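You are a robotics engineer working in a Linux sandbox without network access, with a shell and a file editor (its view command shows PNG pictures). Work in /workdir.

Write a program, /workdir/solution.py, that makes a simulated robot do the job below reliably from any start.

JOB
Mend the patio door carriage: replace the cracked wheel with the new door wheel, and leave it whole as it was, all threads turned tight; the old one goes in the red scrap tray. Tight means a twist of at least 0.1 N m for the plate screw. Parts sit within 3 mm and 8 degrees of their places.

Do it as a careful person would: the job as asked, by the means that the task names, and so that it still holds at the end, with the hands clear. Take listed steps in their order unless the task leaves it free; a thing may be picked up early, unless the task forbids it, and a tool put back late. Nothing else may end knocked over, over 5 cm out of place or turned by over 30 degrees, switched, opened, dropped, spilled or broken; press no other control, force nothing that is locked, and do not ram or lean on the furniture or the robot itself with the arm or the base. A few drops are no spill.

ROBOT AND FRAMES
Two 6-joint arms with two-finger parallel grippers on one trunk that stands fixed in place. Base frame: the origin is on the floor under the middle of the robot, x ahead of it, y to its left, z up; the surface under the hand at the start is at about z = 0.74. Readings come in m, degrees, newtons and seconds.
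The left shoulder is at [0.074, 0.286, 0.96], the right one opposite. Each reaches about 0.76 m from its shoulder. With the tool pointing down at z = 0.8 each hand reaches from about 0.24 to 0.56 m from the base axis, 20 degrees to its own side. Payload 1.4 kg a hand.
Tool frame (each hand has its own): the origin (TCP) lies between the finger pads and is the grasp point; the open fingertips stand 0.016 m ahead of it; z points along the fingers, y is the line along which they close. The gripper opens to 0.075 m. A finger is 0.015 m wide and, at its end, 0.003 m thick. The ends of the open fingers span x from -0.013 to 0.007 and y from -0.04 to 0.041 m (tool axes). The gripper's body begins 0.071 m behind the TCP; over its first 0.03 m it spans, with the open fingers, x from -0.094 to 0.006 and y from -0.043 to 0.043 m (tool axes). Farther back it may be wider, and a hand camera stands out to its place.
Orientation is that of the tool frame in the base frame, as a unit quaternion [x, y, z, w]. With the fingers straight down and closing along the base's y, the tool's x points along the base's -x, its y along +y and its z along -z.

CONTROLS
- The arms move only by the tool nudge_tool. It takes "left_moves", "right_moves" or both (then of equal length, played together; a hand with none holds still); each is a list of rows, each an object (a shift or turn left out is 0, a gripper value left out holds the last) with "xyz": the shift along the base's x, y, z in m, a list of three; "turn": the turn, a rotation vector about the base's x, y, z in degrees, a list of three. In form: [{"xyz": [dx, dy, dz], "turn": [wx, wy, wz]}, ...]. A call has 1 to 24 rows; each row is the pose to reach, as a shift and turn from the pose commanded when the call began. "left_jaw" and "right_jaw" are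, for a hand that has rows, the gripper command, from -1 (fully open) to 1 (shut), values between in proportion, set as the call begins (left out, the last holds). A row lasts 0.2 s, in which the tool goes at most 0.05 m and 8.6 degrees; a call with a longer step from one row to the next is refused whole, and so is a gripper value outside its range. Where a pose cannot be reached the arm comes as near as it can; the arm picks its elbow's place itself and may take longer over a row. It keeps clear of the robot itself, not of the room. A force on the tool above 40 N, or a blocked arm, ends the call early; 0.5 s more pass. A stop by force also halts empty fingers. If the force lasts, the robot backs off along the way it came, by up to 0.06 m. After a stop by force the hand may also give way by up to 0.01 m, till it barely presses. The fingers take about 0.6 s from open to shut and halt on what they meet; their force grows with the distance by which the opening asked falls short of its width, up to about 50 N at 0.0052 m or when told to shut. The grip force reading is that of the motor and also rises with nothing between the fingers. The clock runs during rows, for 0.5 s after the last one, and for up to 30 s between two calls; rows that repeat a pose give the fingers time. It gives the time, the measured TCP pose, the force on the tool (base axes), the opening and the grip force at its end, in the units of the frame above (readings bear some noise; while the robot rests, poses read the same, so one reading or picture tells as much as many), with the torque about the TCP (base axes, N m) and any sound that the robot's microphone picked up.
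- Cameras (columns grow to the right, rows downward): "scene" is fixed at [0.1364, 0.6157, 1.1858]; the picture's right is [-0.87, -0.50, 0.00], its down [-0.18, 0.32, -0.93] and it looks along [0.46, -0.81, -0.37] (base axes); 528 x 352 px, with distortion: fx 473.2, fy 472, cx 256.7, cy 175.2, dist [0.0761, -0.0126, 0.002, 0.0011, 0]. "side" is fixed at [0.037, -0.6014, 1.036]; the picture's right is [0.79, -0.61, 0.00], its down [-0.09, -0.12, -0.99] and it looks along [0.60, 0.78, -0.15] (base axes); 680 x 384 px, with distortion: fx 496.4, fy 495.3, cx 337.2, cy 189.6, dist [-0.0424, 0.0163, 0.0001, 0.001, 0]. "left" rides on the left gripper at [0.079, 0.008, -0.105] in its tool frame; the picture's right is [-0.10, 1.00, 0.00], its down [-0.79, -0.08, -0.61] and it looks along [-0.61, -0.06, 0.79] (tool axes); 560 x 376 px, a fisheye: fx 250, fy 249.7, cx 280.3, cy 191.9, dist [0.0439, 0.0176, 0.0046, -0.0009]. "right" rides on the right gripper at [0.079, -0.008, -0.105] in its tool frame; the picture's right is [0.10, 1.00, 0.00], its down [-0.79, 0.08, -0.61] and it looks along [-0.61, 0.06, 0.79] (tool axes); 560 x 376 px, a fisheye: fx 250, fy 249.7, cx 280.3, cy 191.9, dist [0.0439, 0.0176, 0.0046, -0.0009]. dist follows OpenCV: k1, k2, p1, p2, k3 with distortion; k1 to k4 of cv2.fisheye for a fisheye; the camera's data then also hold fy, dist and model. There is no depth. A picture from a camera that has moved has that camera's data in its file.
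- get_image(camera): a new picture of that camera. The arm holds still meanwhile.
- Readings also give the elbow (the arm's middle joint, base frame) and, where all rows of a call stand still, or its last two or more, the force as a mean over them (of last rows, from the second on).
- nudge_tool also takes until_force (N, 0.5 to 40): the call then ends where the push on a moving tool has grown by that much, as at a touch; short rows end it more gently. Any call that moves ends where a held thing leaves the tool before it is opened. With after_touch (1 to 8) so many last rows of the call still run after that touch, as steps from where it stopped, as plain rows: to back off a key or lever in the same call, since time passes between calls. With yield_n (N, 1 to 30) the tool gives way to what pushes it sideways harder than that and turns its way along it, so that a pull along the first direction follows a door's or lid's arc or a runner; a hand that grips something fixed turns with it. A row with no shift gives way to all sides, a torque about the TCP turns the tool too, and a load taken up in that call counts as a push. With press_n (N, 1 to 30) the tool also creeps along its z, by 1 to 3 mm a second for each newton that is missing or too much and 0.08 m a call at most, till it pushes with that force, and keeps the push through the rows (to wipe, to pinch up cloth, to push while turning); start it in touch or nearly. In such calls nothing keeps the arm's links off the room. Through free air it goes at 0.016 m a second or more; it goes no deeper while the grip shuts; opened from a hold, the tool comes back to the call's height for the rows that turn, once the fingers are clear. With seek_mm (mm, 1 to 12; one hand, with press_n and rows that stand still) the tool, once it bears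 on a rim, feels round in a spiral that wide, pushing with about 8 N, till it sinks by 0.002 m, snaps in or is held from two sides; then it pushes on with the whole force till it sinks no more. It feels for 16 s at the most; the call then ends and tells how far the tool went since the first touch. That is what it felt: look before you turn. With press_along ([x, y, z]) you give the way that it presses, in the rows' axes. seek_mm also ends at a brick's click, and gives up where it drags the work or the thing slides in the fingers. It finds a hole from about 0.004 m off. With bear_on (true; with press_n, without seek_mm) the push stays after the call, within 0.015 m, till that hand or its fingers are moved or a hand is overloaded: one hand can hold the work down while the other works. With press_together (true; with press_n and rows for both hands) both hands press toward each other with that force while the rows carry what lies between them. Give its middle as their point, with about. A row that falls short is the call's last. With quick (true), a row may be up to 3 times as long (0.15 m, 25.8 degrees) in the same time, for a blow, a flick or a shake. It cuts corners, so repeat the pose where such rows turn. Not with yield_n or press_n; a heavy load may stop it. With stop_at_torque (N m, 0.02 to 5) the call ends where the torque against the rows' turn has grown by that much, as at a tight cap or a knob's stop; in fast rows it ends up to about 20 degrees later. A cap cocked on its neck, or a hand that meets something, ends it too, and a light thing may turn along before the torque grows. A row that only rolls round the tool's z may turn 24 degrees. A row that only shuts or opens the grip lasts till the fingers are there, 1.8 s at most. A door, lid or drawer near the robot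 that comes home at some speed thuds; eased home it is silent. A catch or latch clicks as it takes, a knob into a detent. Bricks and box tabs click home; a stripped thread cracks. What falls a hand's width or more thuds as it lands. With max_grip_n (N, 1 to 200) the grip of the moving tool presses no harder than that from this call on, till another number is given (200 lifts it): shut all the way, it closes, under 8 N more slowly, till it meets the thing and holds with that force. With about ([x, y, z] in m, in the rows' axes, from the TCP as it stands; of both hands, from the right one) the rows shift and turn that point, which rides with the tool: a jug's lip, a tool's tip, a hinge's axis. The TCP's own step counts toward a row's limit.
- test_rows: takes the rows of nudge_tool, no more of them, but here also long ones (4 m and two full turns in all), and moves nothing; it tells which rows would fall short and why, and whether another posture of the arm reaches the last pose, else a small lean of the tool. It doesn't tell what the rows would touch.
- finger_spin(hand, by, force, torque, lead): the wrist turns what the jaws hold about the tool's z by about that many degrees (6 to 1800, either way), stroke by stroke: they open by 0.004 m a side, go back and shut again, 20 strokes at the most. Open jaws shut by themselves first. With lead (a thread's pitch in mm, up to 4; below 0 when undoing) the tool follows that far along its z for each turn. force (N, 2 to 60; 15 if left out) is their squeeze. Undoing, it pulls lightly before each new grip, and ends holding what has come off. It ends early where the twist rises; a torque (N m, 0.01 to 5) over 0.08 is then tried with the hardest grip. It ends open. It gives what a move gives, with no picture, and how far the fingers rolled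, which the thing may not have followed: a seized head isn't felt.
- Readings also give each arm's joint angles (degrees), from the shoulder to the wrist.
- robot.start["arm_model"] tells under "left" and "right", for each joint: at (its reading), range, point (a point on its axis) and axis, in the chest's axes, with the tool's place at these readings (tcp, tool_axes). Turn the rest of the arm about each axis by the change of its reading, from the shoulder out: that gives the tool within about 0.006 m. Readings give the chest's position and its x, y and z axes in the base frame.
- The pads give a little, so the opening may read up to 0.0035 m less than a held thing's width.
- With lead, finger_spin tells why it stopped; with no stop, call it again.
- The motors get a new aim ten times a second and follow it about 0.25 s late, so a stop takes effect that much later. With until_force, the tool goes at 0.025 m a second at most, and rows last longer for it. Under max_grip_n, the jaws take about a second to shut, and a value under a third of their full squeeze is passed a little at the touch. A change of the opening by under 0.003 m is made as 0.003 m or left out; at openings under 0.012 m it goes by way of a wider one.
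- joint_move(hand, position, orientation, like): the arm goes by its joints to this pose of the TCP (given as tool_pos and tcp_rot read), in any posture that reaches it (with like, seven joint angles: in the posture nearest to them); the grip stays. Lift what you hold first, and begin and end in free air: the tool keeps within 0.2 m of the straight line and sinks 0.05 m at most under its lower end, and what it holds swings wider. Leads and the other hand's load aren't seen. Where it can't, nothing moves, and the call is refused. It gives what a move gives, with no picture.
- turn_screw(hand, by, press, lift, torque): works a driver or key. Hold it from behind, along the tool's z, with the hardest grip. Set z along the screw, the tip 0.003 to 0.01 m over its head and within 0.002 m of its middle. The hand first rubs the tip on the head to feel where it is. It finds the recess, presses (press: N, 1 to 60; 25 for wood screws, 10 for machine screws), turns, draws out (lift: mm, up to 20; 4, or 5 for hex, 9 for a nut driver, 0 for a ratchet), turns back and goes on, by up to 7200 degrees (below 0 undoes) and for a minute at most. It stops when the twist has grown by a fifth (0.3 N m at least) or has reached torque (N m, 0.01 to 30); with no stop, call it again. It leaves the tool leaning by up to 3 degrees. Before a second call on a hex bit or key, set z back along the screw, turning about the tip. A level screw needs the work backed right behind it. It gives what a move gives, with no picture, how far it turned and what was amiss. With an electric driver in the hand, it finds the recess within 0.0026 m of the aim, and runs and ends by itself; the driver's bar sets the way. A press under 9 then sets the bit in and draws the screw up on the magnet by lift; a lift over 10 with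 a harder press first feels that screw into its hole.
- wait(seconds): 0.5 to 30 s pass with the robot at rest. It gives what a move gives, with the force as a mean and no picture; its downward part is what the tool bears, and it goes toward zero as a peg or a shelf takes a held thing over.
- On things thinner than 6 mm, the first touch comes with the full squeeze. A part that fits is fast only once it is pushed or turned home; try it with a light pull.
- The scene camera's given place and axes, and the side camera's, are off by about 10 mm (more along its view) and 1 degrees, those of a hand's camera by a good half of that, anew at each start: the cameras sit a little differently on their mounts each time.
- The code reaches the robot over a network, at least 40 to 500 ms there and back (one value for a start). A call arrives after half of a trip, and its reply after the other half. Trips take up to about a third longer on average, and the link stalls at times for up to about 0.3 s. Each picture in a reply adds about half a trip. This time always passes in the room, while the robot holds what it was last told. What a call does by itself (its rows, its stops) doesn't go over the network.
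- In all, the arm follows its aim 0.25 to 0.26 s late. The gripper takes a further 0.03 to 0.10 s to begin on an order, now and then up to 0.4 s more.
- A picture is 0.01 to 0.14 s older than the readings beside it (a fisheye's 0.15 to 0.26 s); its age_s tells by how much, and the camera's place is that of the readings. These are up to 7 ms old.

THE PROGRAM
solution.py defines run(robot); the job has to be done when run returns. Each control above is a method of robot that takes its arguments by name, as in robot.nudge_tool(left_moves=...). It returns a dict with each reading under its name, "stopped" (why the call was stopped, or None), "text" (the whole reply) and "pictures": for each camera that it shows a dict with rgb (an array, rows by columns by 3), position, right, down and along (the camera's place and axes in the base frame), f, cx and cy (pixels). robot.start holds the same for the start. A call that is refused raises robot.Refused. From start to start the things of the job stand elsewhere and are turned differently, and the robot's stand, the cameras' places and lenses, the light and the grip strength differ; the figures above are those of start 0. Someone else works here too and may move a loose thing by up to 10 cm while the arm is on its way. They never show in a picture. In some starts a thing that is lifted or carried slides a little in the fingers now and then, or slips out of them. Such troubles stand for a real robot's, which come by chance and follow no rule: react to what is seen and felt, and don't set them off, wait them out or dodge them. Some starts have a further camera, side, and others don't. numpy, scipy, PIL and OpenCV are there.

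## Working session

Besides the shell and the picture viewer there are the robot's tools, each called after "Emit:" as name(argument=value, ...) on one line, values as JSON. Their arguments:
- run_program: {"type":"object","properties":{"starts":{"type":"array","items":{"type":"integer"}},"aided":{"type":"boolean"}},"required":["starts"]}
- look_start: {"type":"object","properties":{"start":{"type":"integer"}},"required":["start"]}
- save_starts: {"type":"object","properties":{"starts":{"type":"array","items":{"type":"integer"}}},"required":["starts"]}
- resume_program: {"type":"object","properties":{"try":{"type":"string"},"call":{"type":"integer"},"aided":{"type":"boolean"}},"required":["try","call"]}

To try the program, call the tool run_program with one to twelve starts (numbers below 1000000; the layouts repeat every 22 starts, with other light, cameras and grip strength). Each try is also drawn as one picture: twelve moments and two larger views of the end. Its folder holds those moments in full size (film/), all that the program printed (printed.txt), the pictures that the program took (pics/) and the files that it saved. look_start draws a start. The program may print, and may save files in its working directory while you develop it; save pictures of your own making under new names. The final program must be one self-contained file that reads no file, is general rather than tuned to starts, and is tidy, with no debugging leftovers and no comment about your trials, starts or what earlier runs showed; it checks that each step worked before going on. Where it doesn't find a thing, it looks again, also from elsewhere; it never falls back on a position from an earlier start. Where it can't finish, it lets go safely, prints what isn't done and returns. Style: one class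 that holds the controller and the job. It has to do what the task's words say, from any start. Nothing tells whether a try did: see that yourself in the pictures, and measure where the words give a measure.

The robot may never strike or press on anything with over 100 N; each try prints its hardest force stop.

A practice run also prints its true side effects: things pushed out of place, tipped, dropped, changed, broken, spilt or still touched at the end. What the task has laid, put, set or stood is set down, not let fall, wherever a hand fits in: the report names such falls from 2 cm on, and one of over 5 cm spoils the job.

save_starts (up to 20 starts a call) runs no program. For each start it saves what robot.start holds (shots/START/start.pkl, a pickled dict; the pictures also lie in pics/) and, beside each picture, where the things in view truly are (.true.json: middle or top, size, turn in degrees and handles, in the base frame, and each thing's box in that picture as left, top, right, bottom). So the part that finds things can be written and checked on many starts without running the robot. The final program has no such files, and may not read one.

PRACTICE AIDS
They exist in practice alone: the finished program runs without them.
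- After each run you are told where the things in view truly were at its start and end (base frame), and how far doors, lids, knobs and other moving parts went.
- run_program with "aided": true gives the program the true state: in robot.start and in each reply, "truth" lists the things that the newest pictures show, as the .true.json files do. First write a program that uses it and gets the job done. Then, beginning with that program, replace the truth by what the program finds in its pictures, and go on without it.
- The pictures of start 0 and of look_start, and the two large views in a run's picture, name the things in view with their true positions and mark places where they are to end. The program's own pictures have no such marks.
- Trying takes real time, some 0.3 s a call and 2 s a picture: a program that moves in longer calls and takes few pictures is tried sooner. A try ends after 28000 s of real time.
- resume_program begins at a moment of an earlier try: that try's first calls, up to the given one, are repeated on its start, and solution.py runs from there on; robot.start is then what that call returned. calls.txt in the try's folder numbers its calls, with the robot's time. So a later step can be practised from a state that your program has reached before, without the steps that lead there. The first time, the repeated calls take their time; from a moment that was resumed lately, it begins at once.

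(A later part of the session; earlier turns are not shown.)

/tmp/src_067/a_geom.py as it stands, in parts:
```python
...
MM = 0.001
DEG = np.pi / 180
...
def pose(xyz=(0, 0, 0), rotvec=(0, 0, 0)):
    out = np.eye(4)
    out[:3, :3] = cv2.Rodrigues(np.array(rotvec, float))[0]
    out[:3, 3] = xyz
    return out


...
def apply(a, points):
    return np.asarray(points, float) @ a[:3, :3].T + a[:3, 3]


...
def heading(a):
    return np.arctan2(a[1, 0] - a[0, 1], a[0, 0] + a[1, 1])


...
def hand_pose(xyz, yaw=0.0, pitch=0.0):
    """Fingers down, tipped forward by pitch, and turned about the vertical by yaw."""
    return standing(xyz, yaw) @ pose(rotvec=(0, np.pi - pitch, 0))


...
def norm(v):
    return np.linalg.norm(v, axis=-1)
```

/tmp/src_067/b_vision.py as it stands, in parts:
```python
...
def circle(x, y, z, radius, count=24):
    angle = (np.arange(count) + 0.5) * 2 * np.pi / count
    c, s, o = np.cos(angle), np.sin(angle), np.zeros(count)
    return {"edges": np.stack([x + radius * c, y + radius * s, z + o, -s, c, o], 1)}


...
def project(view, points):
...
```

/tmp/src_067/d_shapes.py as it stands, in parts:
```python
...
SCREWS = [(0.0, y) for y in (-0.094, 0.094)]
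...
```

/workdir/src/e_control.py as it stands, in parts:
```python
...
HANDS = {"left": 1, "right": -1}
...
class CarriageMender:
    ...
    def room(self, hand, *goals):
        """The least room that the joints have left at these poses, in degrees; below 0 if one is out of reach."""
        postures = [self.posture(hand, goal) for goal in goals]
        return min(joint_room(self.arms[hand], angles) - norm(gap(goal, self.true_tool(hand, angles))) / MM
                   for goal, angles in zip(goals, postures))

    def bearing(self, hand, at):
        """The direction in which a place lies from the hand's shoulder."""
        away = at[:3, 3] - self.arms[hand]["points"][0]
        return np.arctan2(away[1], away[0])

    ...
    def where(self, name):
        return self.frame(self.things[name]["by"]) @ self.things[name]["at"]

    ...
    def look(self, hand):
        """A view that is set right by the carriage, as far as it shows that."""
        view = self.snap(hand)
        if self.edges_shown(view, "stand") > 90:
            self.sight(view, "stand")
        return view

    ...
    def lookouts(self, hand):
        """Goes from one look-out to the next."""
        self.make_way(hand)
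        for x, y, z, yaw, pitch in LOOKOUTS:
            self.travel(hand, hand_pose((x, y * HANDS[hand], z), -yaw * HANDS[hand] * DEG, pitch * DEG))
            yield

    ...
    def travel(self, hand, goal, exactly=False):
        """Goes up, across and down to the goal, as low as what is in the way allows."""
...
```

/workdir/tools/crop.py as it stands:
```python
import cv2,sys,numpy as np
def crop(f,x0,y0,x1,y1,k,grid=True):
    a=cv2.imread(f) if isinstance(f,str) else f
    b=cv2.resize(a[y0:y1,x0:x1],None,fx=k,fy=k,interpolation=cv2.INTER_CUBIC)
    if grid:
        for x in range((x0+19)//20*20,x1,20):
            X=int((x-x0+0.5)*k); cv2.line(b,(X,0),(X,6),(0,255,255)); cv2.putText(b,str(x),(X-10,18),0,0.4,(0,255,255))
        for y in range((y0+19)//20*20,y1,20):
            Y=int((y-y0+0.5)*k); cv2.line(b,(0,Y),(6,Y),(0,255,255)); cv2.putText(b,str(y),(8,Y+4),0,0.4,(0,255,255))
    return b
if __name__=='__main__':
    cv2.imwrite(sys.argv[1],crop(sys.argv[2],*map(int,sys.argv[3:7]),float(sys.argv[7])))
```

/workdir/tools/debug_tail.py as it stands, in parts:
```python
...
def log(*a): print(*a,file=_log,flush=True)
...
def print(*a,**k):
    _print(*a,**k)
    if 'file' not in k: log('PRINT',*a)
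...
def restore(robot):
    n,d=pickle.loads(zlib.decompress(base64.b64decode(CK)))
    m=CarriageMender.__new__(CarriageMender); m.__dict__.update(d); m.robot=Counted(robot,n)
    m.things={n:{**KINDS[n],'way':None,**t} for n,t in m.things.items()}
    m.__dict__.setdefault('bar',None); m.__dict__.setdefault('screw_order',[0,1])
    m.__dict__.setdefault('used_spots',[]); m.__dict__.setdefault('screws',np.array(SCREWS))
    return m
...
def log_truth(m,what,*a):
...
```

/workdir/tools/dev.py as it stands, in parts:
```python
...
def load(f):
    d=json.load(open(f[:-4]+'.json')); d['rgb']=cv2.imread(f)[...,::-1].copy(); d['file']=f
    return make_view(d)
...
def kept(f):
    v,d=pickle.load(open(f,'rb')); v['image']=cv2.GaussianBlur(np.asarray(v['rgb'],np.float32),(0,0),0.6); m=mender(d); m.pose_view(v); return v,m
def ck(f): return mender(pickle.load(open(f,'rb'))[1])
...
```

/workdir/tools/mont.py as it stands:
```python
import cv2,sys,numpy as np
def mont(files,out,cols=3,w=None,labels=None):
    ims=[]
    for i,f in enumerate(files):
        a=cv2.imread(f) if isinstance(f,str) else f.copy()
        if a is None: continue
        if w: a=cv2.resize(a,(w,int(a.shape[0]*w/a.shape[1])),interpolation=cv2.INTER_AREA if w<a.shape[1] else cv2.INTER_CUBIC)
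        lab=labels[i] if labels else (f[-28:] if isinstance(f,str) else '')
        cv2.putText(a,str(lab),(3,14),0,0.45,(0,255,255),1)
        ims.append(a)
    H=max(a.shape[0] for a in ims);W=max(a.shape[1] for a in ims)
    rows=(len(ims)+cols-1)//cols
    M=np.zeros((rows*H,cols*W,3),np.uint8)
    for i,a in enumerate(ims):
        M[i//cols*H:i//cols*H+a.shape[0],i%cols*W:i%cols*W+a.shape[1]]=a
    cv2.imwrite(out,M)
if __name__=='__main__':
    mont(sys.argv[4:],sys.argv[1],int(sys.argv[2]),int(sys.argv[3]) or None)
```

```bash
cd /workdir && cat tools/dev.py | head -50; ls runs/089_start113/pics | grep png | sed -n 85,110p | tr '\n' ' '; grep -n -E "^(#####|snap|>> stray)" runs/089_start113/log.txt | sed -n '/##### 9/,$p' | head -24; du -sh runs; df -h /workdir | tail -1
```

```text
import sys,glob,json,pickle,time,os
_fs=sorted(glob.glob('/workdir/src/[a-y]_*.py'))
exec(''.join(open(f).read() for f in _fs))
np.set_printoptions(precision=4,suppress=True,linewidth=170)
sys.path.insert(0,'/workdir/tools')
from mont import mont
from crop import crop
def load(f):
    d=json.load(open(f[:-4]+'.json')); d['rgb']=cv2.imread(f)[...,::-1].copy(); d['file']=f
    return make_view(d)
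def draw(view,items,k=3,roi=None,pad=15,col=(0,255,0)):
    pts=[project(view,apply(at,visible_edges(view,sh,at)[0])) for sh,at in items]
    allp=np.vstack(pts+[np.zeros((0,2))])
    H,W=view['rgb'].shape[:2]
    if roi is None:
        roi=(0,0,W,H) if not len(allp) else (int(max(0,allp[:,0].min()-pad)),int(max(0,allp[:,1].min()-pad)),int(min(W,allp[:,0].max()+pad)),int(min(H,allp[:,1].max()+pad)))
    if k>20: k=min(k/(roi[2]-roi[0]),0.75*k/(roi[3]-roi[1]))
    b=crop(np.ascontiguousarray(view['rgb'][...,::-1]),*roi,k)
    for i,p in enumerate(pts):
        for u in p:
            cv2.circle(b,tuple(np.round(((u-roi[:2]+0.5)*k-0.5)*16).astype(int).tolist()),16,[col,(255,0,255),(0,255,255),(255,255,0)][i%4],-1,cv2.LINE_AA,4)
    return b
def fmt(g): return np.round(np.r_[g[:3]/MM,g[3:]/DEG],2)
def bundle(make,D,views,ats,free,iters=6,doubt=None,reach=2,shared=False,quiet=False):
    """refine dims D[free] and per-view (or shared) poses"""
    D=dict(D); ats=[a.copy() for a in ats]
    nv=1 if shared else len(views)
    P=np.linalg.inv(spread(20,10) if doubt is None else doubt)
    for it in range(iters):
        sh=make(D); shs=[make({**D,k:D[k]+1e-7}) for k in free]
        n=len(free)+6*nv; H=np.zeros((n,n)); g=np.zeros(n); res=[]
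        for i,(v,at) in enumerate(zip(views,ats)):
            j=0 if shared else i
            eye=v['pose'][:3,3]; le=apply(inv(at),eye)
            E=edge_points(sh,le); pts=apply(at,E[:,:3]); keep=in_sight(v,pts)&~hidden(eye,pts,sh,at)
            if keep.sum()<3: continue
            pts=pts[keep]; u=project(v,pts); t=unit(project(v,pts+1e-5*E[keep,3:]@at[:3,:3].T)-u); nn=t[:,::-1]*(1,-1)
            off,w=find_edges(v,u,nn,reach); w=w/(1+(off/(0.4*reach))**2)**2
            J=np.zeros((len(u),n))
            for a,s2 in enumerate(shs):
                E2=edge_points(s2,le)
                if len(E2)==len(E): J[:,a]=((project(v,apply(at,E2[keep,:3]))-u)*nn).sum(1)/1e-7
            for a in range(6):
                J[:,len(free)+6*j+a]=((project(v,apply(twist(1e-6*np.eye(6)[a],at[:3,3]),pts))-u)*nn).sum(1)/1e-6
            H+=J.T@(J*w[:,None]); g+=J.T@(w*off); res.append((w*off**2).sum()/w.sum())
        for j in range(nv): H[len(free)+6*j:len(free)+6*j+6,len(free)+6*j:len(free)+6*j+6]+=P
        H[np.arange(len(free)),np.arange(len(free))]+=1/.005**2
        x=np.linalg.solve(H,g)
        for a,k in enumerate(free): D[k]+=x[a]
        for i in range(len(views)):
1130_right.png 1137_left.png 1138_right.png 1143_right.png 1148_left.png 1149_right.png 1153_left.png 1154_right.png 1157_left.png 1158_right.png 1160_left.png 1161_right.png 1170_right.png 1172_right.png 1174_right.png 1176_right.png 1180_right.png 1182_right.png 1188_right.png 1191_left.png 1192_right.png 1195_left.png 1196_right.png 1199_left.png 119_left.png 1200_right.png 817:##### 9 fit the plate
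822:snap right v_283
827:snap right v_285
845:snap right v_292
850:snap right v_294
858:snap right v_296
878:snap right v_303
885:##### 10 tighten the plate's screws
888:snap right v_305
892:snap right v_307
896:snap right v_309
898:>> stray? 0 0.59 0.58 [-0.5  0.5]  
900:>> stray? 1 0.18 0.28 [-1.8 -2.5]  
906:snap right v_313
915:snap right v_315
928:snap right v_321
933:snap left v_325
948:snap left v_332
956:snap right v_336
964:snap left v_339
966:snap right v_340
974:snap left v_342
976:snap right v_343
986:snap left v_346
11G	runs
/dev/vda        252G   12G   70G  15% /
```

```bash
cd /workdir && python3 - <<'E'
import cv2,glob,numpy as np
fs=[glob.glob(f'runs/089_start113/pics/{n}_right.png')[0] for n in (303,305,307,309)]
im=[cv2.resize(cv2.imread(f),None,fx=1.4,fy=1.4) for f in fs]
cv2.imwrite('/tmp/m.png',np.vstack([np.hstack(im[:2]),np.hstack(im[2:])]))
E
```

```text
Traceback (most recent call last):
  File "<stdin>", line 2, in <module>
IndexError: list index out of range
```

View /tmp/m.png

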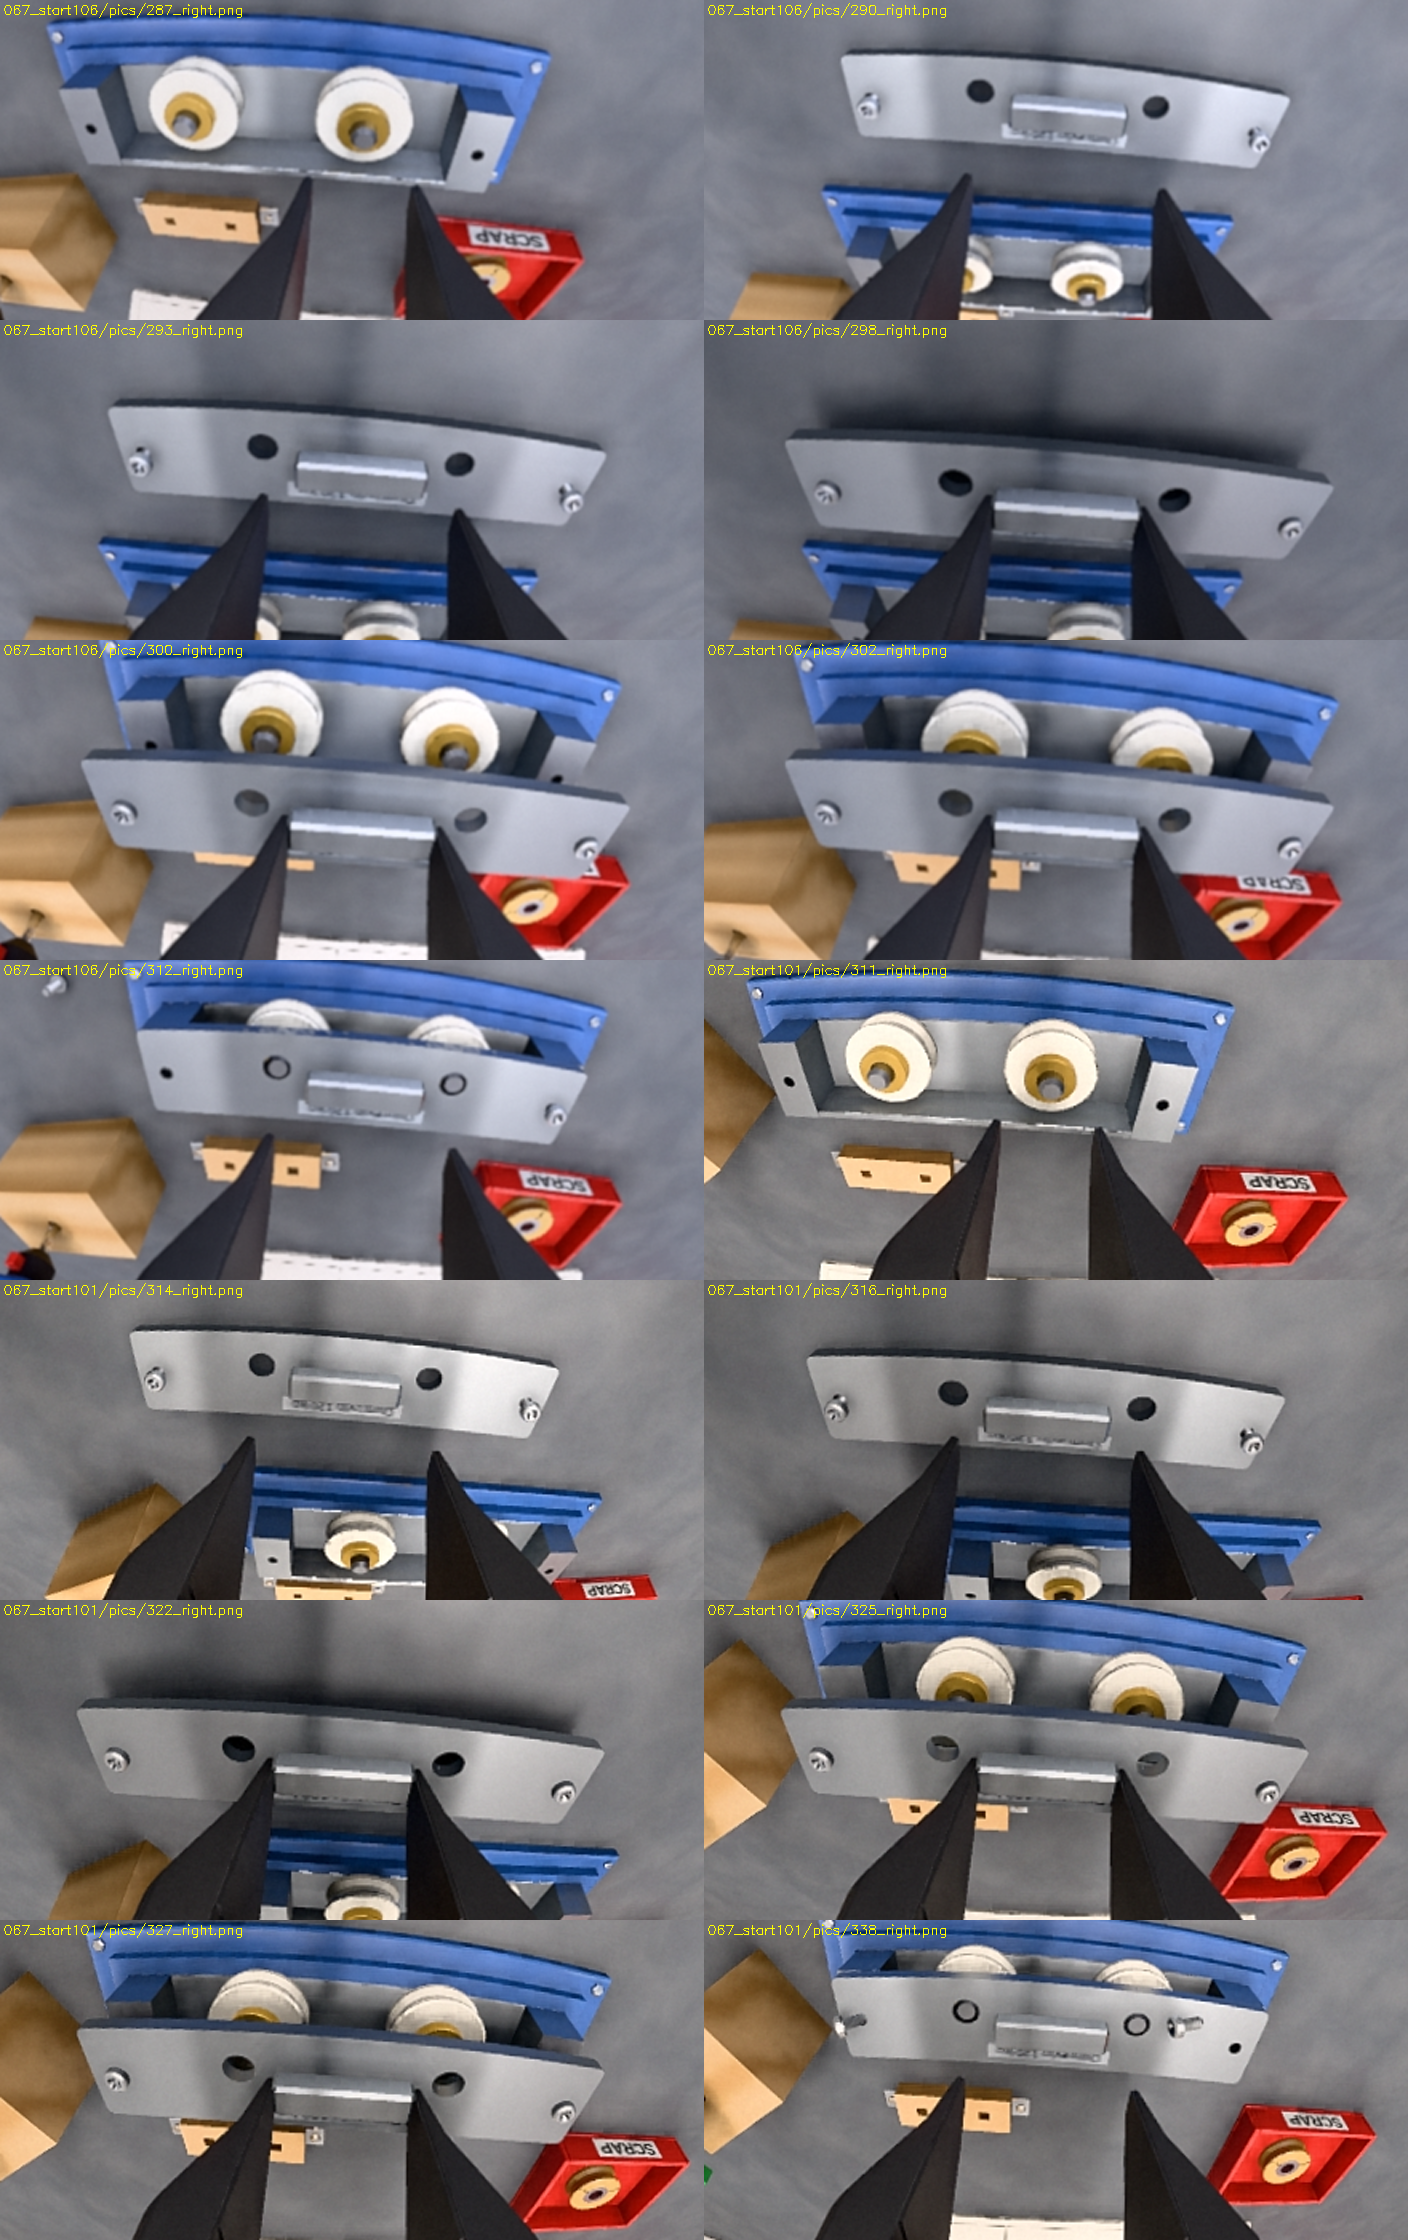

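```bash
cd /workdir && ls runs/089_start113/pics | grep png | grep -E "^(29|30|31)[0-9]_" | tr '\n' ' '; sed -n 50,90p tools/dev.py; cat tools/mont.py tools/crop.py; cat src/c_arm.py; python3 - <<'E'
import pickle
d=pickle.load(open('/workdir/shots/0/start.pkl','rb')) if __import__('os').path.exists('/workdir/shots/0/start.pkl') else None
if d:
    for j in d['arm_model']['right']['joints'] if 'joints' in d['arm_model']['right'] else d['arm_model']['right']: print(j)
E
```

```text
295_right.png 298_right.png 300_right.png 306_right.png 309_right.png 311_right.png         for i in range(len(views)):
            j=0 if shared else i
            ats[i]=moved(ats[i],x[len(free)+6*j:len(free)+6*j+6])
    sd=np.sqrt(np.diag(np.linalg.inv(H)))
    if not quiet: print('rms',round(float(np.sqrt(np.mean(res))),3),' '.join(f'{k}={D[k]*1000:.2f}({sd[a]*1000:.2f})' for a,k in enumerate(free)))
    return D,ats
def layout(s):
    th={}
    for k in (s,s+22,s-22):
        for f in glob.glob(f'/workdir/shots/{k}/pics/*.true.json'):
            for t in json.load(open(f))['things']:
                n=t['name']
                if n=='door wheel' and t['centre'][2]<0.755: n='new'
                th[n]=t
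    return th
def mender(d):
    m=CarriageMender.__new__(CarriageMender); m.__dict__.update(d); m.things={n:{**KINDS[n],'way':None,**t} for n,t in m.things.items()}; m.__dict__.setdefault('used_spots',[]); return m
def kept(f):
    v,d=pickle.load(open(f,'rb')); v['image']=cv2.GaussianBlur(np.asarray(v['rgb'],np.float32),(0,0),0.6); m=mender(d); m.pose_view(v); return v,m
def ck(f): return mender(pickle.load(open(f,'rb'))[1])
def log(*a): print(*a)
def log_view(*a): pass
import cv2,sys,numpy as np
def mont(files,out,cols=3,w=None,labels=None):
    ims=[]
    for i,f in enumerate(files):
        a=cv2.imread(f) if isinstance(f,str) else f.copy()
        if a is None: continue
        if w: a=cv2.resize(a,(w,int(a.shape[0]*w/a.shape[1])),interpolation=cv2.INTER_AREA if w<a.shape[1] else cv2.INTER_CUBIC)
        lab=labels[i] if labels else (f[-28:] if isinstance(f,str) else '')
        cv2.putText(a,str(lab),(3,14),0,0.45,(0,255,255),1)
        ims.append(a)
    H=max(a.shape[0] for a in ims);W=max(a.shape[1] for a in ims)
    rows=(len(ims)+cols-1)//cols
    M=np.zeros((rows*H,cols*W,3),np.uint8)
    for i,a in enumerate(ims):
        M[i//cols*H:i//cols*H+a.shape[0],i%cols*W:i%cols*W+a.shape[1]]=a
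    cv2.imwrite(out,M)
if __name__=='__main__':
    mont(sys.argv[4:],sys.argv[1],int(sys.argv[2]),int(sys.argv[3]) or None)
import cv2,sys,numpy as np
def crop(f,x0,y0,x1,y1,k,grid=True):
    a=cv2.imread(f) if isinstance(f,str) else f
    b=cv2.resize(a[y0:y1,x0:x1],None,fx=k,fy=k,interpolation=cv2.INTER_CUBIC)
    if grid:
        for x in range((x0+19)//20*20,x1,20):
            X=int((x-x0+0.5)*k); cv2.line(b,(X,0),(X,6),(0,255,255)); cv2.putText(b,str(x),(X-10,18),0,0.4,(0,255,255))
        for y in range((y0+19)//20*20,y1,20):
            Y=int((y-y0+0.5)*k); cv2.line(b,(0,Y),(6,Y),(0,255,255)); cv2.putText(b,str(y),(8,Y+4),0,0.4,(0,255,255))
    return b
if __name__=='__main__':
    cv2.imwrite(sys.argv[1],crop(sys.argv[2],*map(int,sys.argv[3:7]),float(sys.argv[7])))

# ---------------------------------------------------------------- arms

BENT = 36 * DEG  # with a straighter elbow an arm is unsteady


def make_arm(start, hand):
    """The chain of an arm's six joints, in the base frame, from the robot's own description."""
    model = start["arm_model"][hand]
    chest = pose(start["chest position"])
    chest[:3, :3] = np.array(start["chest axes"]).T
    used = [k for k, axis in enumerate(model["axis"]) if any(axis)]
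    tool = pose(model["tcp"], Rotation.from_matrix(np.array(model["tool_axes"]).T).as_rotvec())
    return {"points": apply(chest, model["point"])[used], "axes": unit(np.array(model["axis"])[used] @ chest[:3, :3].T),
            "home": np.radians(model["at"])[used], "range": np.radians(model["range"])[used], "tool": chest @ tool,
            "used": used}


def forward(arm, angles):
    """The tool's pose at these joint angles, its Jacobian, and a point on each joint's axis."""
    carry, axes, points = np.eye(4), [], []
    for point, axis, turn in zip(arm["points"], arm["axes"], angles - arm["home"]):
        axes.append(carry[:3, :3] @ axis)
        points.append(apply(carry, point))
        carry = carry @ twist(np.concatenate([np.zeros(3), axis * turn]), point)
    tool, axes, points = carry @ arm["tool"], np.array(axes), np.array(points)
    return tool, np.hstack([np.cross(axes, tool[:3, 3] - points), axes]).T, points


def solve(arm, goal, near=None, least_bend=BENT - 8 * DEG):
    """Joint angles for a tool pose, or for the nearest one."""
    angles = arm["home"].copy() if near is None else near
    low, high = arm["range"].T.copy()
    low[2] = least_bend
    weights = np.array([1, 1, 1, 0.15, 0.15, 0.15])
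    for _ in range(25 if near is None else 8):
        tool, jacobian, _ = forward(arm, angles)
        error, jacobian = gap(goal, tool) * weights, jacobian * weights[:, None]
        for _ in range(2):
            change = np.linalg.solve(jacobian.T @ jacobian + 1e-6 * np.eye(6), jacobian.T @ error)
            jacobian = jacobian * ~((angles <= low) & (change < 0) | (angles >= high) & (change > 0))
        if norm(change) < 1e-5:
            break
        angles = (angles + change * min(1.0, 0.5 / np.abs(change).max())).clip(low, high)
    return angles


def joint_room(arm, angles):
    """The least room in degrees that a joint has left. The arm keeps off the trunk and keeps its elbow bent."""
    low, high = arm["range"].T.copy()
    low[2], high[0], high[2] = BENT, 66 * DEG, 148 * DEG
    return (np.minimum(angles - low, high - angles) * (1, 1, 0.5, 1, 1, 1)).min() / DEG
at
range
point
axis
slides
tcp
tool_axes
```

```bash
cd /workdir && cat > /tmp/a.py <<'E'
exec(open('/workdir/tools/dev.py').read())
ims=[]
m=ck('runs/089_start113/ck_10.pkl'); print(np.degrees(m.arms['right']['range']), m.where('body')[:3,3], heading(m.where('body'))/DEG)
for n in (303,305,307,309,313,315):
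    v,m=kept(f'runs/089_start113/v_{n}.pkl'); p=m.where('body')[:3,3]+np.array([-150,11,4])*MM
    u=project(v,p[None])[0]; print(n,u,norm(v['pose'][:3,3]-p))
    a=np.ascontiguousarray(v['rgb'][...,::-1]); 
    if u[0]>0: cv2.circle(a,tuple(u.astype(int).tolist()),22,(0,255,0))
    ims.append(a)
mont(ims,'/tmp/m.png',3)
E
python3 /tmp/a.py; grep -h "plate screw" shots/0/pics/*.true.json | head -2 | cut -c1-400; python3 -c "
import json,glob
for t in json.load(open(glob.glob('/workdir/shots/0/pics/*right.true.json')[0]))['things']:
    if 'screw' in t['name']: print(t)"
```

```text
[[-148.  173.]
 [ -88.  118.]
 [   2.  175.]
 [ -88.   88.]
 [   2.  178.]
 [-118.  118.]] [ 0.4861 -0.1043  0.74  ] 1.7645325558738267
303 [334.6521 -98.5164] 0.20051151632266853
305 [408.0002 -91.889 ] 0.17715603037546163
307 [-1000. -1000.] 0.16995616020313253
309 [507.0307  -5.5904] 0.20795928777395156
313 [-1000. -1000.] 0.43189870053457463
315 [-1000. -1000.] 0.4185752183922852
{"time_s": 0.0, "things": [{"name": "door wheel", "centre": [0.6, -0.029, 0.748], "size": [0.044, 0.042, 0.016], "yaw": 132.0, "tilt": 0, "foot_top_z": [0.74, 0.756], "box": [238, 235, 259, 252]}, {"name": "door wheel", "centre": [0.484, -0.14, 0.764], "size": [0.044, 0.042, 0.016], "yaw": -90.0, "tilt": 0, "foot_top_z": [0.756, 0.772], "box": [169, 198, 192, 208]}, {"name": "side plate", "centre"
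{"time_s": 0.0, "things": [{"name": "door wheel", "centre": [0.6, -0.029, 0.748], "size": [0.044, 0.042, 0.016], "yaw": 132.0, "tilt": 0, "foot_top_z": [0.74, 0.756], "box": [327, 228, 346, 247]}, {"name": "door wheel", "centre": [0.484, -0.14, 0.764], "size": [0.044, 0.042, 0.016], "yaw": -90.0, "tilt": 0, "foot_top_z": [0.756, 0.772], "box": [280, 185, 306, 196]}, {"name": "side plate", "centre"
{'name': 'plate screw', 'centre': [0.49, -0.006, 0.782], 'size': [0.011, 0.011, 0.016], 'yaw': -90.0, 'tilt': 0, 'foot_top_z': [0.774, 0.79]}
{'name': 'plate screw', 'centre': [0.49, -0.194, 0.782], 'size': [0.011, 0.011, 0.016], 'yaw': -90.0, 'tilt': 0, 'foot_top_z': [0.774, 0.79]}
{'name': 'electric cross screwdriver', 'centre': [0.6, -0.343, 0.899], 'size': [0.042, 0.042, 0.134], 'yaw': -94.0, 'tilt': 0, 'foot_top_z': [0.832, 0.966]}
{'name': 'electric cross screwdriver shaft', 'centre': [0.6, -0.344, 0.795], 'moves': 'turns', 'axis': [-0.01, 0.0, 1.0], 'pivot': [0.601, -0.344, 0.746], 'now': -0.0, 'shut_open': [0.0, 360.0]}
```

View /tmp/m.png

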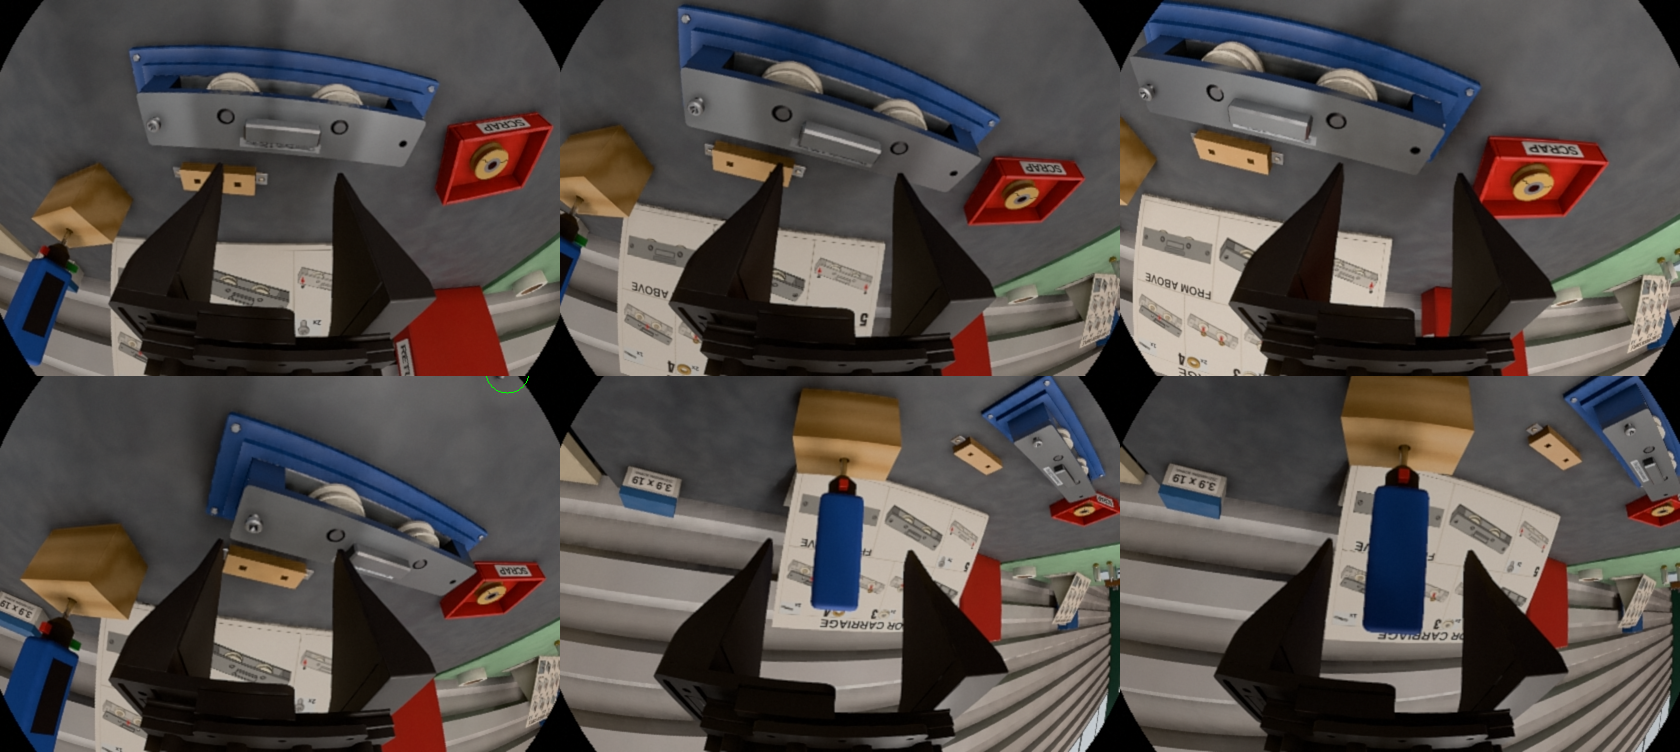

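```bash
cd /workdir && cat > /tmp/a.py <<'E'
exec(open('/workdir/tools/dev.py').read())
for s in (110,111,112,113,114,115,116,117):
    m=ck(f'runs/089_start{s}/ck_10.pkl'); B=m.where('body')
    print(s,B[:2,3])
    for hand in HANDS:
        for i in (0,1):
            p=apply(B,(*SCREWS[i],0.06)); b=m.bearing(hand,pose(p)); row=[]
            for dy in (-120,-105,-90,-60,0,60,90,105,120):
                ok=[pt for pt in range(-50,71,10) if m.room(hand,hand_pose(p,b+dy*DEG,pt*DEG)@pose((0,0,-0.012)))>1]
                row.append(f'{dy}:{min(ok)}..{max(ok)}' if ok else f'{dy}:-')
            print('  ',hand[0],i,' '.join(row))
    if s==112: break
for xy in ((0.33,-0.1),(0.38,-0.1),(0.36,-0.25),(0.45,-0.3)):
    hand='right'; p=np.array([*xy,0.746]); b=m.bearing(hand,pose(p)); row=[]
    for dy in (-120,-105,-90,-60,-30,0,30,60,90,105,120):
        ok=[pt for pt in range(-60,51,10) if m.room(hand,hand_pose(p,b+dy*DEG,pt*DEG)@pose((0,0,-0.012)))>1]
        row.append(f'{dy}:{min(ok)}..{max(ok)}' if ok else f'{dy}:-')
    print(xy,' '.join(row))
E
time python3 /tmp/a.py
```

```text
110 [ 0.4961 -0.0876]
   l 0 -120:- -105:- -90:- -60:- 0:50..70 60:- 90:- 105:- 120:-
   l 1 -120:-50..-20 -105:-50..-20 -90:- -60:20..70 0:20..70 60:20..70 90:- 105:-40..-20 120:-50..0
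   r 0 -120:-50..0 -105:-50..30 -90:-50..50 -60:-20..70 0:0..60 60:-20..70 90:-50..50 105:-50..30 120:-50..0
   r 1 -120:-50..0 -105:-50..0 -90:- -60:20..70 0:10..70 60:20..70 90:- 105:-50..0 120:-50..0
111 [ 0.4939 -0.1005]
   l 0 -120:- -105:- -90:- -60:- 0:50..70 60:- 90:- 105:- 120:-
   l 1 -120:-50..0 -105:-40..-10 -90:- -60:20..70 0:20..70 60:20..70 90:- 105:-50..0 120:-50..-10
   r 0 -120:-50..0 -105:-50..30 -90:-50..50 -60:-10..70 0:0..60 60:-20..70 90:-50..50 105:-50..30 120:-50..0
   r 1 -120:-50..0 -105:-50..0 -90:- -60:20..70 0:20..70 60:20..70 90:- 105:-50..0 120:-50..0
112 [0.4968 0.0106]
   l 0 -120:-50..-30 -105:- -90:- -60:40..70 0:30..70 60:50..70 90:- 105:- 120:-50..-20
   l 1 -120:-50..10 -105:-50..30 -90:-40..60 -60:0..70 0:0..70 60:-10..70 90:-50..50 105:-50..20 120:-50..-10
   r 0 -120:-50..0 -105:-50..30 -90:-40..50 -60:0..70 0:0..70 60:0..70 90:-40..50 105:-50..30 120:-50..0
   r 1 -120:-50..-30 -105:- -90:- -60:50..70 0:30..70 60:40..70 90:- 105:- 120:-50..-30
(0.33, -0.1) -120:-60..0 -105:-60..20 -90:-60..40 -60:-50..50 -30:-40..30 0:-30..30 30:-40..30 60:-50..50 90:-50..40 105:-40..30 120:-40..0
(0.38, -0.1) -120:-60..0 -105:-60..30 -90:-60..50 -60:-40..50 -30:-30..40 0:-20..40 30:-30..40 60:-40..50 90:-60..50 105:-60..30 120:-60..0
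(0.36, -0.25) -120:-60..10 -105:-60..30 -90:-60..40 -60:-50..50 -30:-40..20 0:-40..20 30:-40..20 60:-60..50 90:-60..40 105:-60..20 120:-60..0
(0.45, -0.3) -120:-60..0 -105:-60..30 -90:-60..50 -60:-40..50 -30:-20..50 0:-20..40 30:-20..50 60:-40..50 90:-60..50 105:-60..30 120:-60..0
real	0m13.402s
user	0m13.538s
sys	0m0.048s
```

```bash
cd /workdir && sed -n 276,296p src/e_control.py; sed -n 270,284p src/f_job.py; cat tools/ed.py; cat > exp/e48.py <<'E'
def run(robot):
    m=restore(robot)
    for k,_ in enumerate(m.lookouts('right')):
        m.look('right')
        if k==5: break
    log_truth(m,'x')
    p=m.where('body')[:3,3]+np.array([-150,11,5])*MM
    for h,yaw,pitch in ((0.1,0,0),(0.05,30,-20),(0.024,30,-25),(0.024,-30,20)):
        m.travel('right',hand_pose(p+(0,0,h+0.012),yaw*DEG,pitch*DEG),exactly=True); m.look('right'); log([t for t in m.robot.truth if 'screw' in t['name'] and 'plate' in t['name']])
E
tools/build.sh exp/e48.py runs/089_start113/ck_10.pkl
```

```text
        self.pose_view(view, name)
        return len(visible_edges(view, self.whole_shape(name), self.where(name))[0])

    def find_body(self, view):
        """The carriage has a little play in its stand."""
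        self.pose_view(view, "body")
        found = fit([view], self.whole_shape("body"), self.where("body"), spread((0.5, 0.5, 0.01), (0.01, 0.01, 0.2)),
                    reaches=(2, 1.5, 1.5))
        log("body", round(found["share"], 2), int(found["count"]), fmt(gap(found["at"], self.where("stand"))))
        if found["share"] > 0.42 and found["count"] > 40 and norm(gap(found["at"], self.where("stand"))[:3]) < 2.5 * MM:
            self.put("body", found["at"], "stand")
        self.pose_view(view)

    def find_held(self, view):
        """Finds how a thing sits in the hand whose camera took the view: it can slide and turn between the pads."""
        name = self.held(view["hand"])
        self.pose_view(view)
        axes = np.kron(np.eye(2), view["tool"][:3, :3])
        doubt = axes @ spread((1.2, 0.5, 1.0), (0.3, 1.0, 0.4)) @ axes.T
        return self.refine([view], name, doubt, view["tool"][:3, 3], (1, 5))

            self.push_home(name, turn)
        goal = self.tool("right") if plate else self.seat_goal(name, turn, SEATS[name])
        self.move("right", goal, load=0.0)
        log_truth(self, "unloaded")
        self.release("right", "body", 0.012)
        thing["at"] = self.home(name)
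        self.move("right", raised(goal, 0.05), stride=0.008)
        view = self.look("right")
        self.find_body(view)
        seen = self.refine([view], name, spread(1.0, 1.0))
        log_truth(self, "seated " + name, fmt(gap(thing["at"], self.home(name))))
        if not seen or norm(gap(thing["at"], self.home(name))[:3]) > (4 if plate else 2) * MM:
            raise Trouble(f"the {name} doesn't sit on its seat", name)
        thing["at"] = self.home(name)

def sub(f,a,b,n=1):
    f='/workdir/src/'+f
    s=open(f).read(); assert s.count(a)>=1,(f,a)
    assert n!=1 or s.count(a)==1,(f,a,s.count(a))
    open(f,'w').write(s.replace(a,b))
def between(f,a,b,new):
    f='/workdir/src/'+f
    s=open(f).read(); assert s.count(a)==1,(a,s.count(a)); i=s.index(a); j=s.index(b,i)
    open(f,'w').write(s[:i]+new+s[j:])resume at call 303
```

Emit:
resume_program(try="089_start113", call=303, aided=true)

```text
start 113: the program ran to its end; ended at 673 s after 22 calls; force stops 0; side effects: none; picture: runs/090_start113/film.png
truly, at the start (base frame, m): door wheel middle [0.582, 0.0, 0.748], turned -44.0 degrees; door wheel middle [0.484, -0.14, 0.764], turned -90.0 degrees; side plate middle [0.49, -0.1, 0.788], turned -90.0 degrees; plate screw middle [0.49, -0.006, 0.782], turned -90.0 degrees; plate screw middle [0.49, -0.194, 0.782], turned -90.0 degrees; cracked wheel middle [0.484, -0.06, 0.764], turned -90.0 degrees; red scrap tray top [0.509, 0.137, 0.744], turned 22.0 degrees; scrap tray middle [0.509, 0.137, 0.754], turned -68.0 degrees; carriage body middle [0.49, -0.1, 0.767], turned -90.0 degrees; electric cross screwdriver middle [0.63, -0.349, 0.899], turned -68.0 degrees; way bar (green end pushed in: it drives in; red: o middle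 [0.626, -0.35, 0.848], slid to 0.005 (shut -0.005, open 0.005)
truly, at the end (base frame, m): door wheel middle [0.485, -0.059, 0.764], turned -61.0 degrees; door wheel middle [0.484, -0.14, 0.764], turned -90.0 degrees; spacer ring middle [0.484, -0.14, 0.775], turned -90.0 degrees; side plate middle [0.49, -0.1, 0.788], turned -90.0 degrees; plate screw middle [0.34, -0.089, 0.744], turned 174.0 degrees; plate screw middle [0.49, -0.194, 0.786], turned 60.0 degrees; cracked wheel middle [0.512, 0.136, 0.752], turned -114.0 degrees; red scrap tray top [0.509, 0.137, 0.744], turned 22.0 degrees; carriage body middle [0.49, -0.1, 0.767], turned -90.0 degrees; scrap tray middle [0.509, 0.137, 0.754], turned -68.0 degrees; electric cross screwdriver shaft middle [0.631, -0.348, 0.795], turned to 10293.8 degrees (shut 0.0, open 360.0); tool block middle [0.631, -0.348, 0.775], turned -68.0 degrees; way bar (green end pushed in: it drives in; red: o middle [0.637, -0.346, 0.848], slid to -0.005 (shut -0.005, open 0.005); electric cross screwdriver middle [0.633, -0.347, 0.899], turned -68.0 degrees
truly, parts that move: way bar (green end pushed in: it drives in; red: o slides from -5 (shut) to 5 (open) mm: 5 at the start, -5 to 5 on the way, -5 at the end; electric cross screwdriver shaft turns from 0 (shut) to 360 (open) degrees: -0 at the start, -0 to 10293.8 on the way, 10293.8 at the end
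```

```bash
cd /workdir && grep -E "^(snap|sight|\[)" runs/090_start113/log.txt | cut -c1-300; cat > /tmp/a.py <<'E'
exec(open('/workdir/tools/dev.py').read())
ims=[];cr=[]
for f in sorted(glob.glob('runs/090_start113/v_*.pkl')):
    v,m=kept(f); p=m.where('body')[:3,3]+np.array([-150,11,4])*MM
    u=project(v,p[None])[0]; print(f[-8:],u,norm(v['pose'][:3,3]-p))
    a=np.ascontiguousarray(v['rgb'][...,::-1])
    if u[0]>25 and u[1]>25:
        x,y=u.astype(int); cr.append(crop(a,x-25,y-25,x+25,y+25,6,False))
        cv2.circle(a,tuple(u.astype(int).tolist()),22,(0,255,0))
    ims.append(a)
mont(ims[:9],'/tmp/m.png',3,480); mont(cr,'/tmp/c.png',5)
a,b=cv2.imread('/tmp/m.png'),cv2.imread('/tmp/c.png'); cv2.imwrite('/tmp/m.png',np.vstack([a,cv2.resize(b,(a.shape[1],b.shape[0]*a.shape[1]//b.shape[1]))]))
E
python3 /tmp/a.py
```

```text
snap right v_305
sight right stand 0.79 645 [-1.1, -0.8, -0.7, -0.1, 0.1, 0.0] 1.3
snap right v_307
sight right stand 0.79 635 [0.2, 0.8, -0.3, 0.0, 0.0, 0.1] 0.8
snap right v_309
sight right stand 0.73 633 [0.5, -0.4, 0.2, -0.0, -0.0, -0.0] 0.2
snap right v_311
sight right stand 0.74 571 [-0.8, 0.4, 0.0, -0.0, 0.1, 0.1] 0.7
snap right v_313
sight right stand 0.8 652 [0.1, 1.5, -1.1, 0.1, 0.1, 0.2] 2.3
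snap right v_315
sight right stand 0.74 646 [0.2, -1.7, -1.1, -0.1, 0.1, -0.2] 2.1
snap right v_318
sight right stand 0.72 323 [-0.8, 0.4, -0.4, 0.0, 0.1, 0.1] 1.1
[{'name': 'plate screw', 'centre': [0.34, -0.089, 0.744], 'size': [0.011, 0.011, 0.016], 'yaw': 174.0, 'tilt': 76, 'foot_top_z': [0.736, 0.753]}, {'name': 'plate screw', 'centre': [0.49, -0.194, 0.786], 'size': [0.011, 0.011, 0.016], 'yaw': 60.0, 'tilt': 0, 'foot_top_z': [0.778, 0.794]}]
snap right v_320
sight right stand 0.75 171 [-0.8, -1.0, -0.4, -0.1, 0.2, -0.1] 2.3
[{'name': 'plate screw', 'centre': [0.34, -0.089, 0.744], 'size': [0.011, 0.011, 0.016], 'yaw': 174.0, 'tilt': 76, 'foot_top_z': [0.736, 0.753]}, {'name': 'plate screw', 'centre': [0.49, -0.194, 0.786], 'size': [0.011, 0.011, 0.016], 'yaw': 60.0, 'tilt': 0, 'foot_top_z': [0.778, 0.794]}]
snap right v_322
sight right stand 0.78 183 [-0.1, -0.4, -0.1, -0.1, 0.2, -0.1] 1.1
[{'name': 'plate screw', 'centre': [0.34, -0.089, 0.744], 'size': [0.011, 0.011, 0.016], 'yaw': 174.0, 'tilt': 76, 'foot_top_z': [0.736, 0.753]}, {'name': 'plate screw', 'centre': [0.49, -0.194, 0.786], 'size': [0.011, 0.011, 0.016], 'yaw': 60.0, 'tilt': 0, 'foot_top_z': [0.778, 0.794]}]
snap right v_325
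sight right stand 0.64 322 [-1.1, 0.3, 0.1, -0.0, -0.1, 0.0] 2.3
[{'name': 'plate screw', 'centre': [0.34, -0.089, 0.744], 'size': [0.011, 0.011, 0.016], 'yaw': 174.0, 'tilt': 76, 'foot_top_z': [0.736, 0.753]}, {'name': 'plate screw', 'centre': [0.49, -0.194, 0.786], 'size': [0.011, 0.011, 0.016], 'yaw': 60.0, 'tilt': 0, 'foot_top_z': [0.778, 0.794]}]
_305.pkl [322.0881 -29.0423] 0.3631453068650846
_307.pkl [220.6198 -57.1601] 0.35687819075676375
_309.pkl [423.7545  55.3256] 0.4528634068907875
_311.pkl [319.9558  84.707 ] 0.3637289117154013
_313.pkl [213.3937   0.6331] 0.3412954357839081
_315.pkl [445.8705  54.5053] 0.4216637180068569
_318.pkl [280.1055 111.6141] 0.22633885276102528
_320.pkl [277.3297 167.4588] 0.18620782780937342
_322.pkl [276.4405 177.055 ] 0.16293579542527753
_325.pkl [283.8801 140.4649] 0.15013029409018827
```

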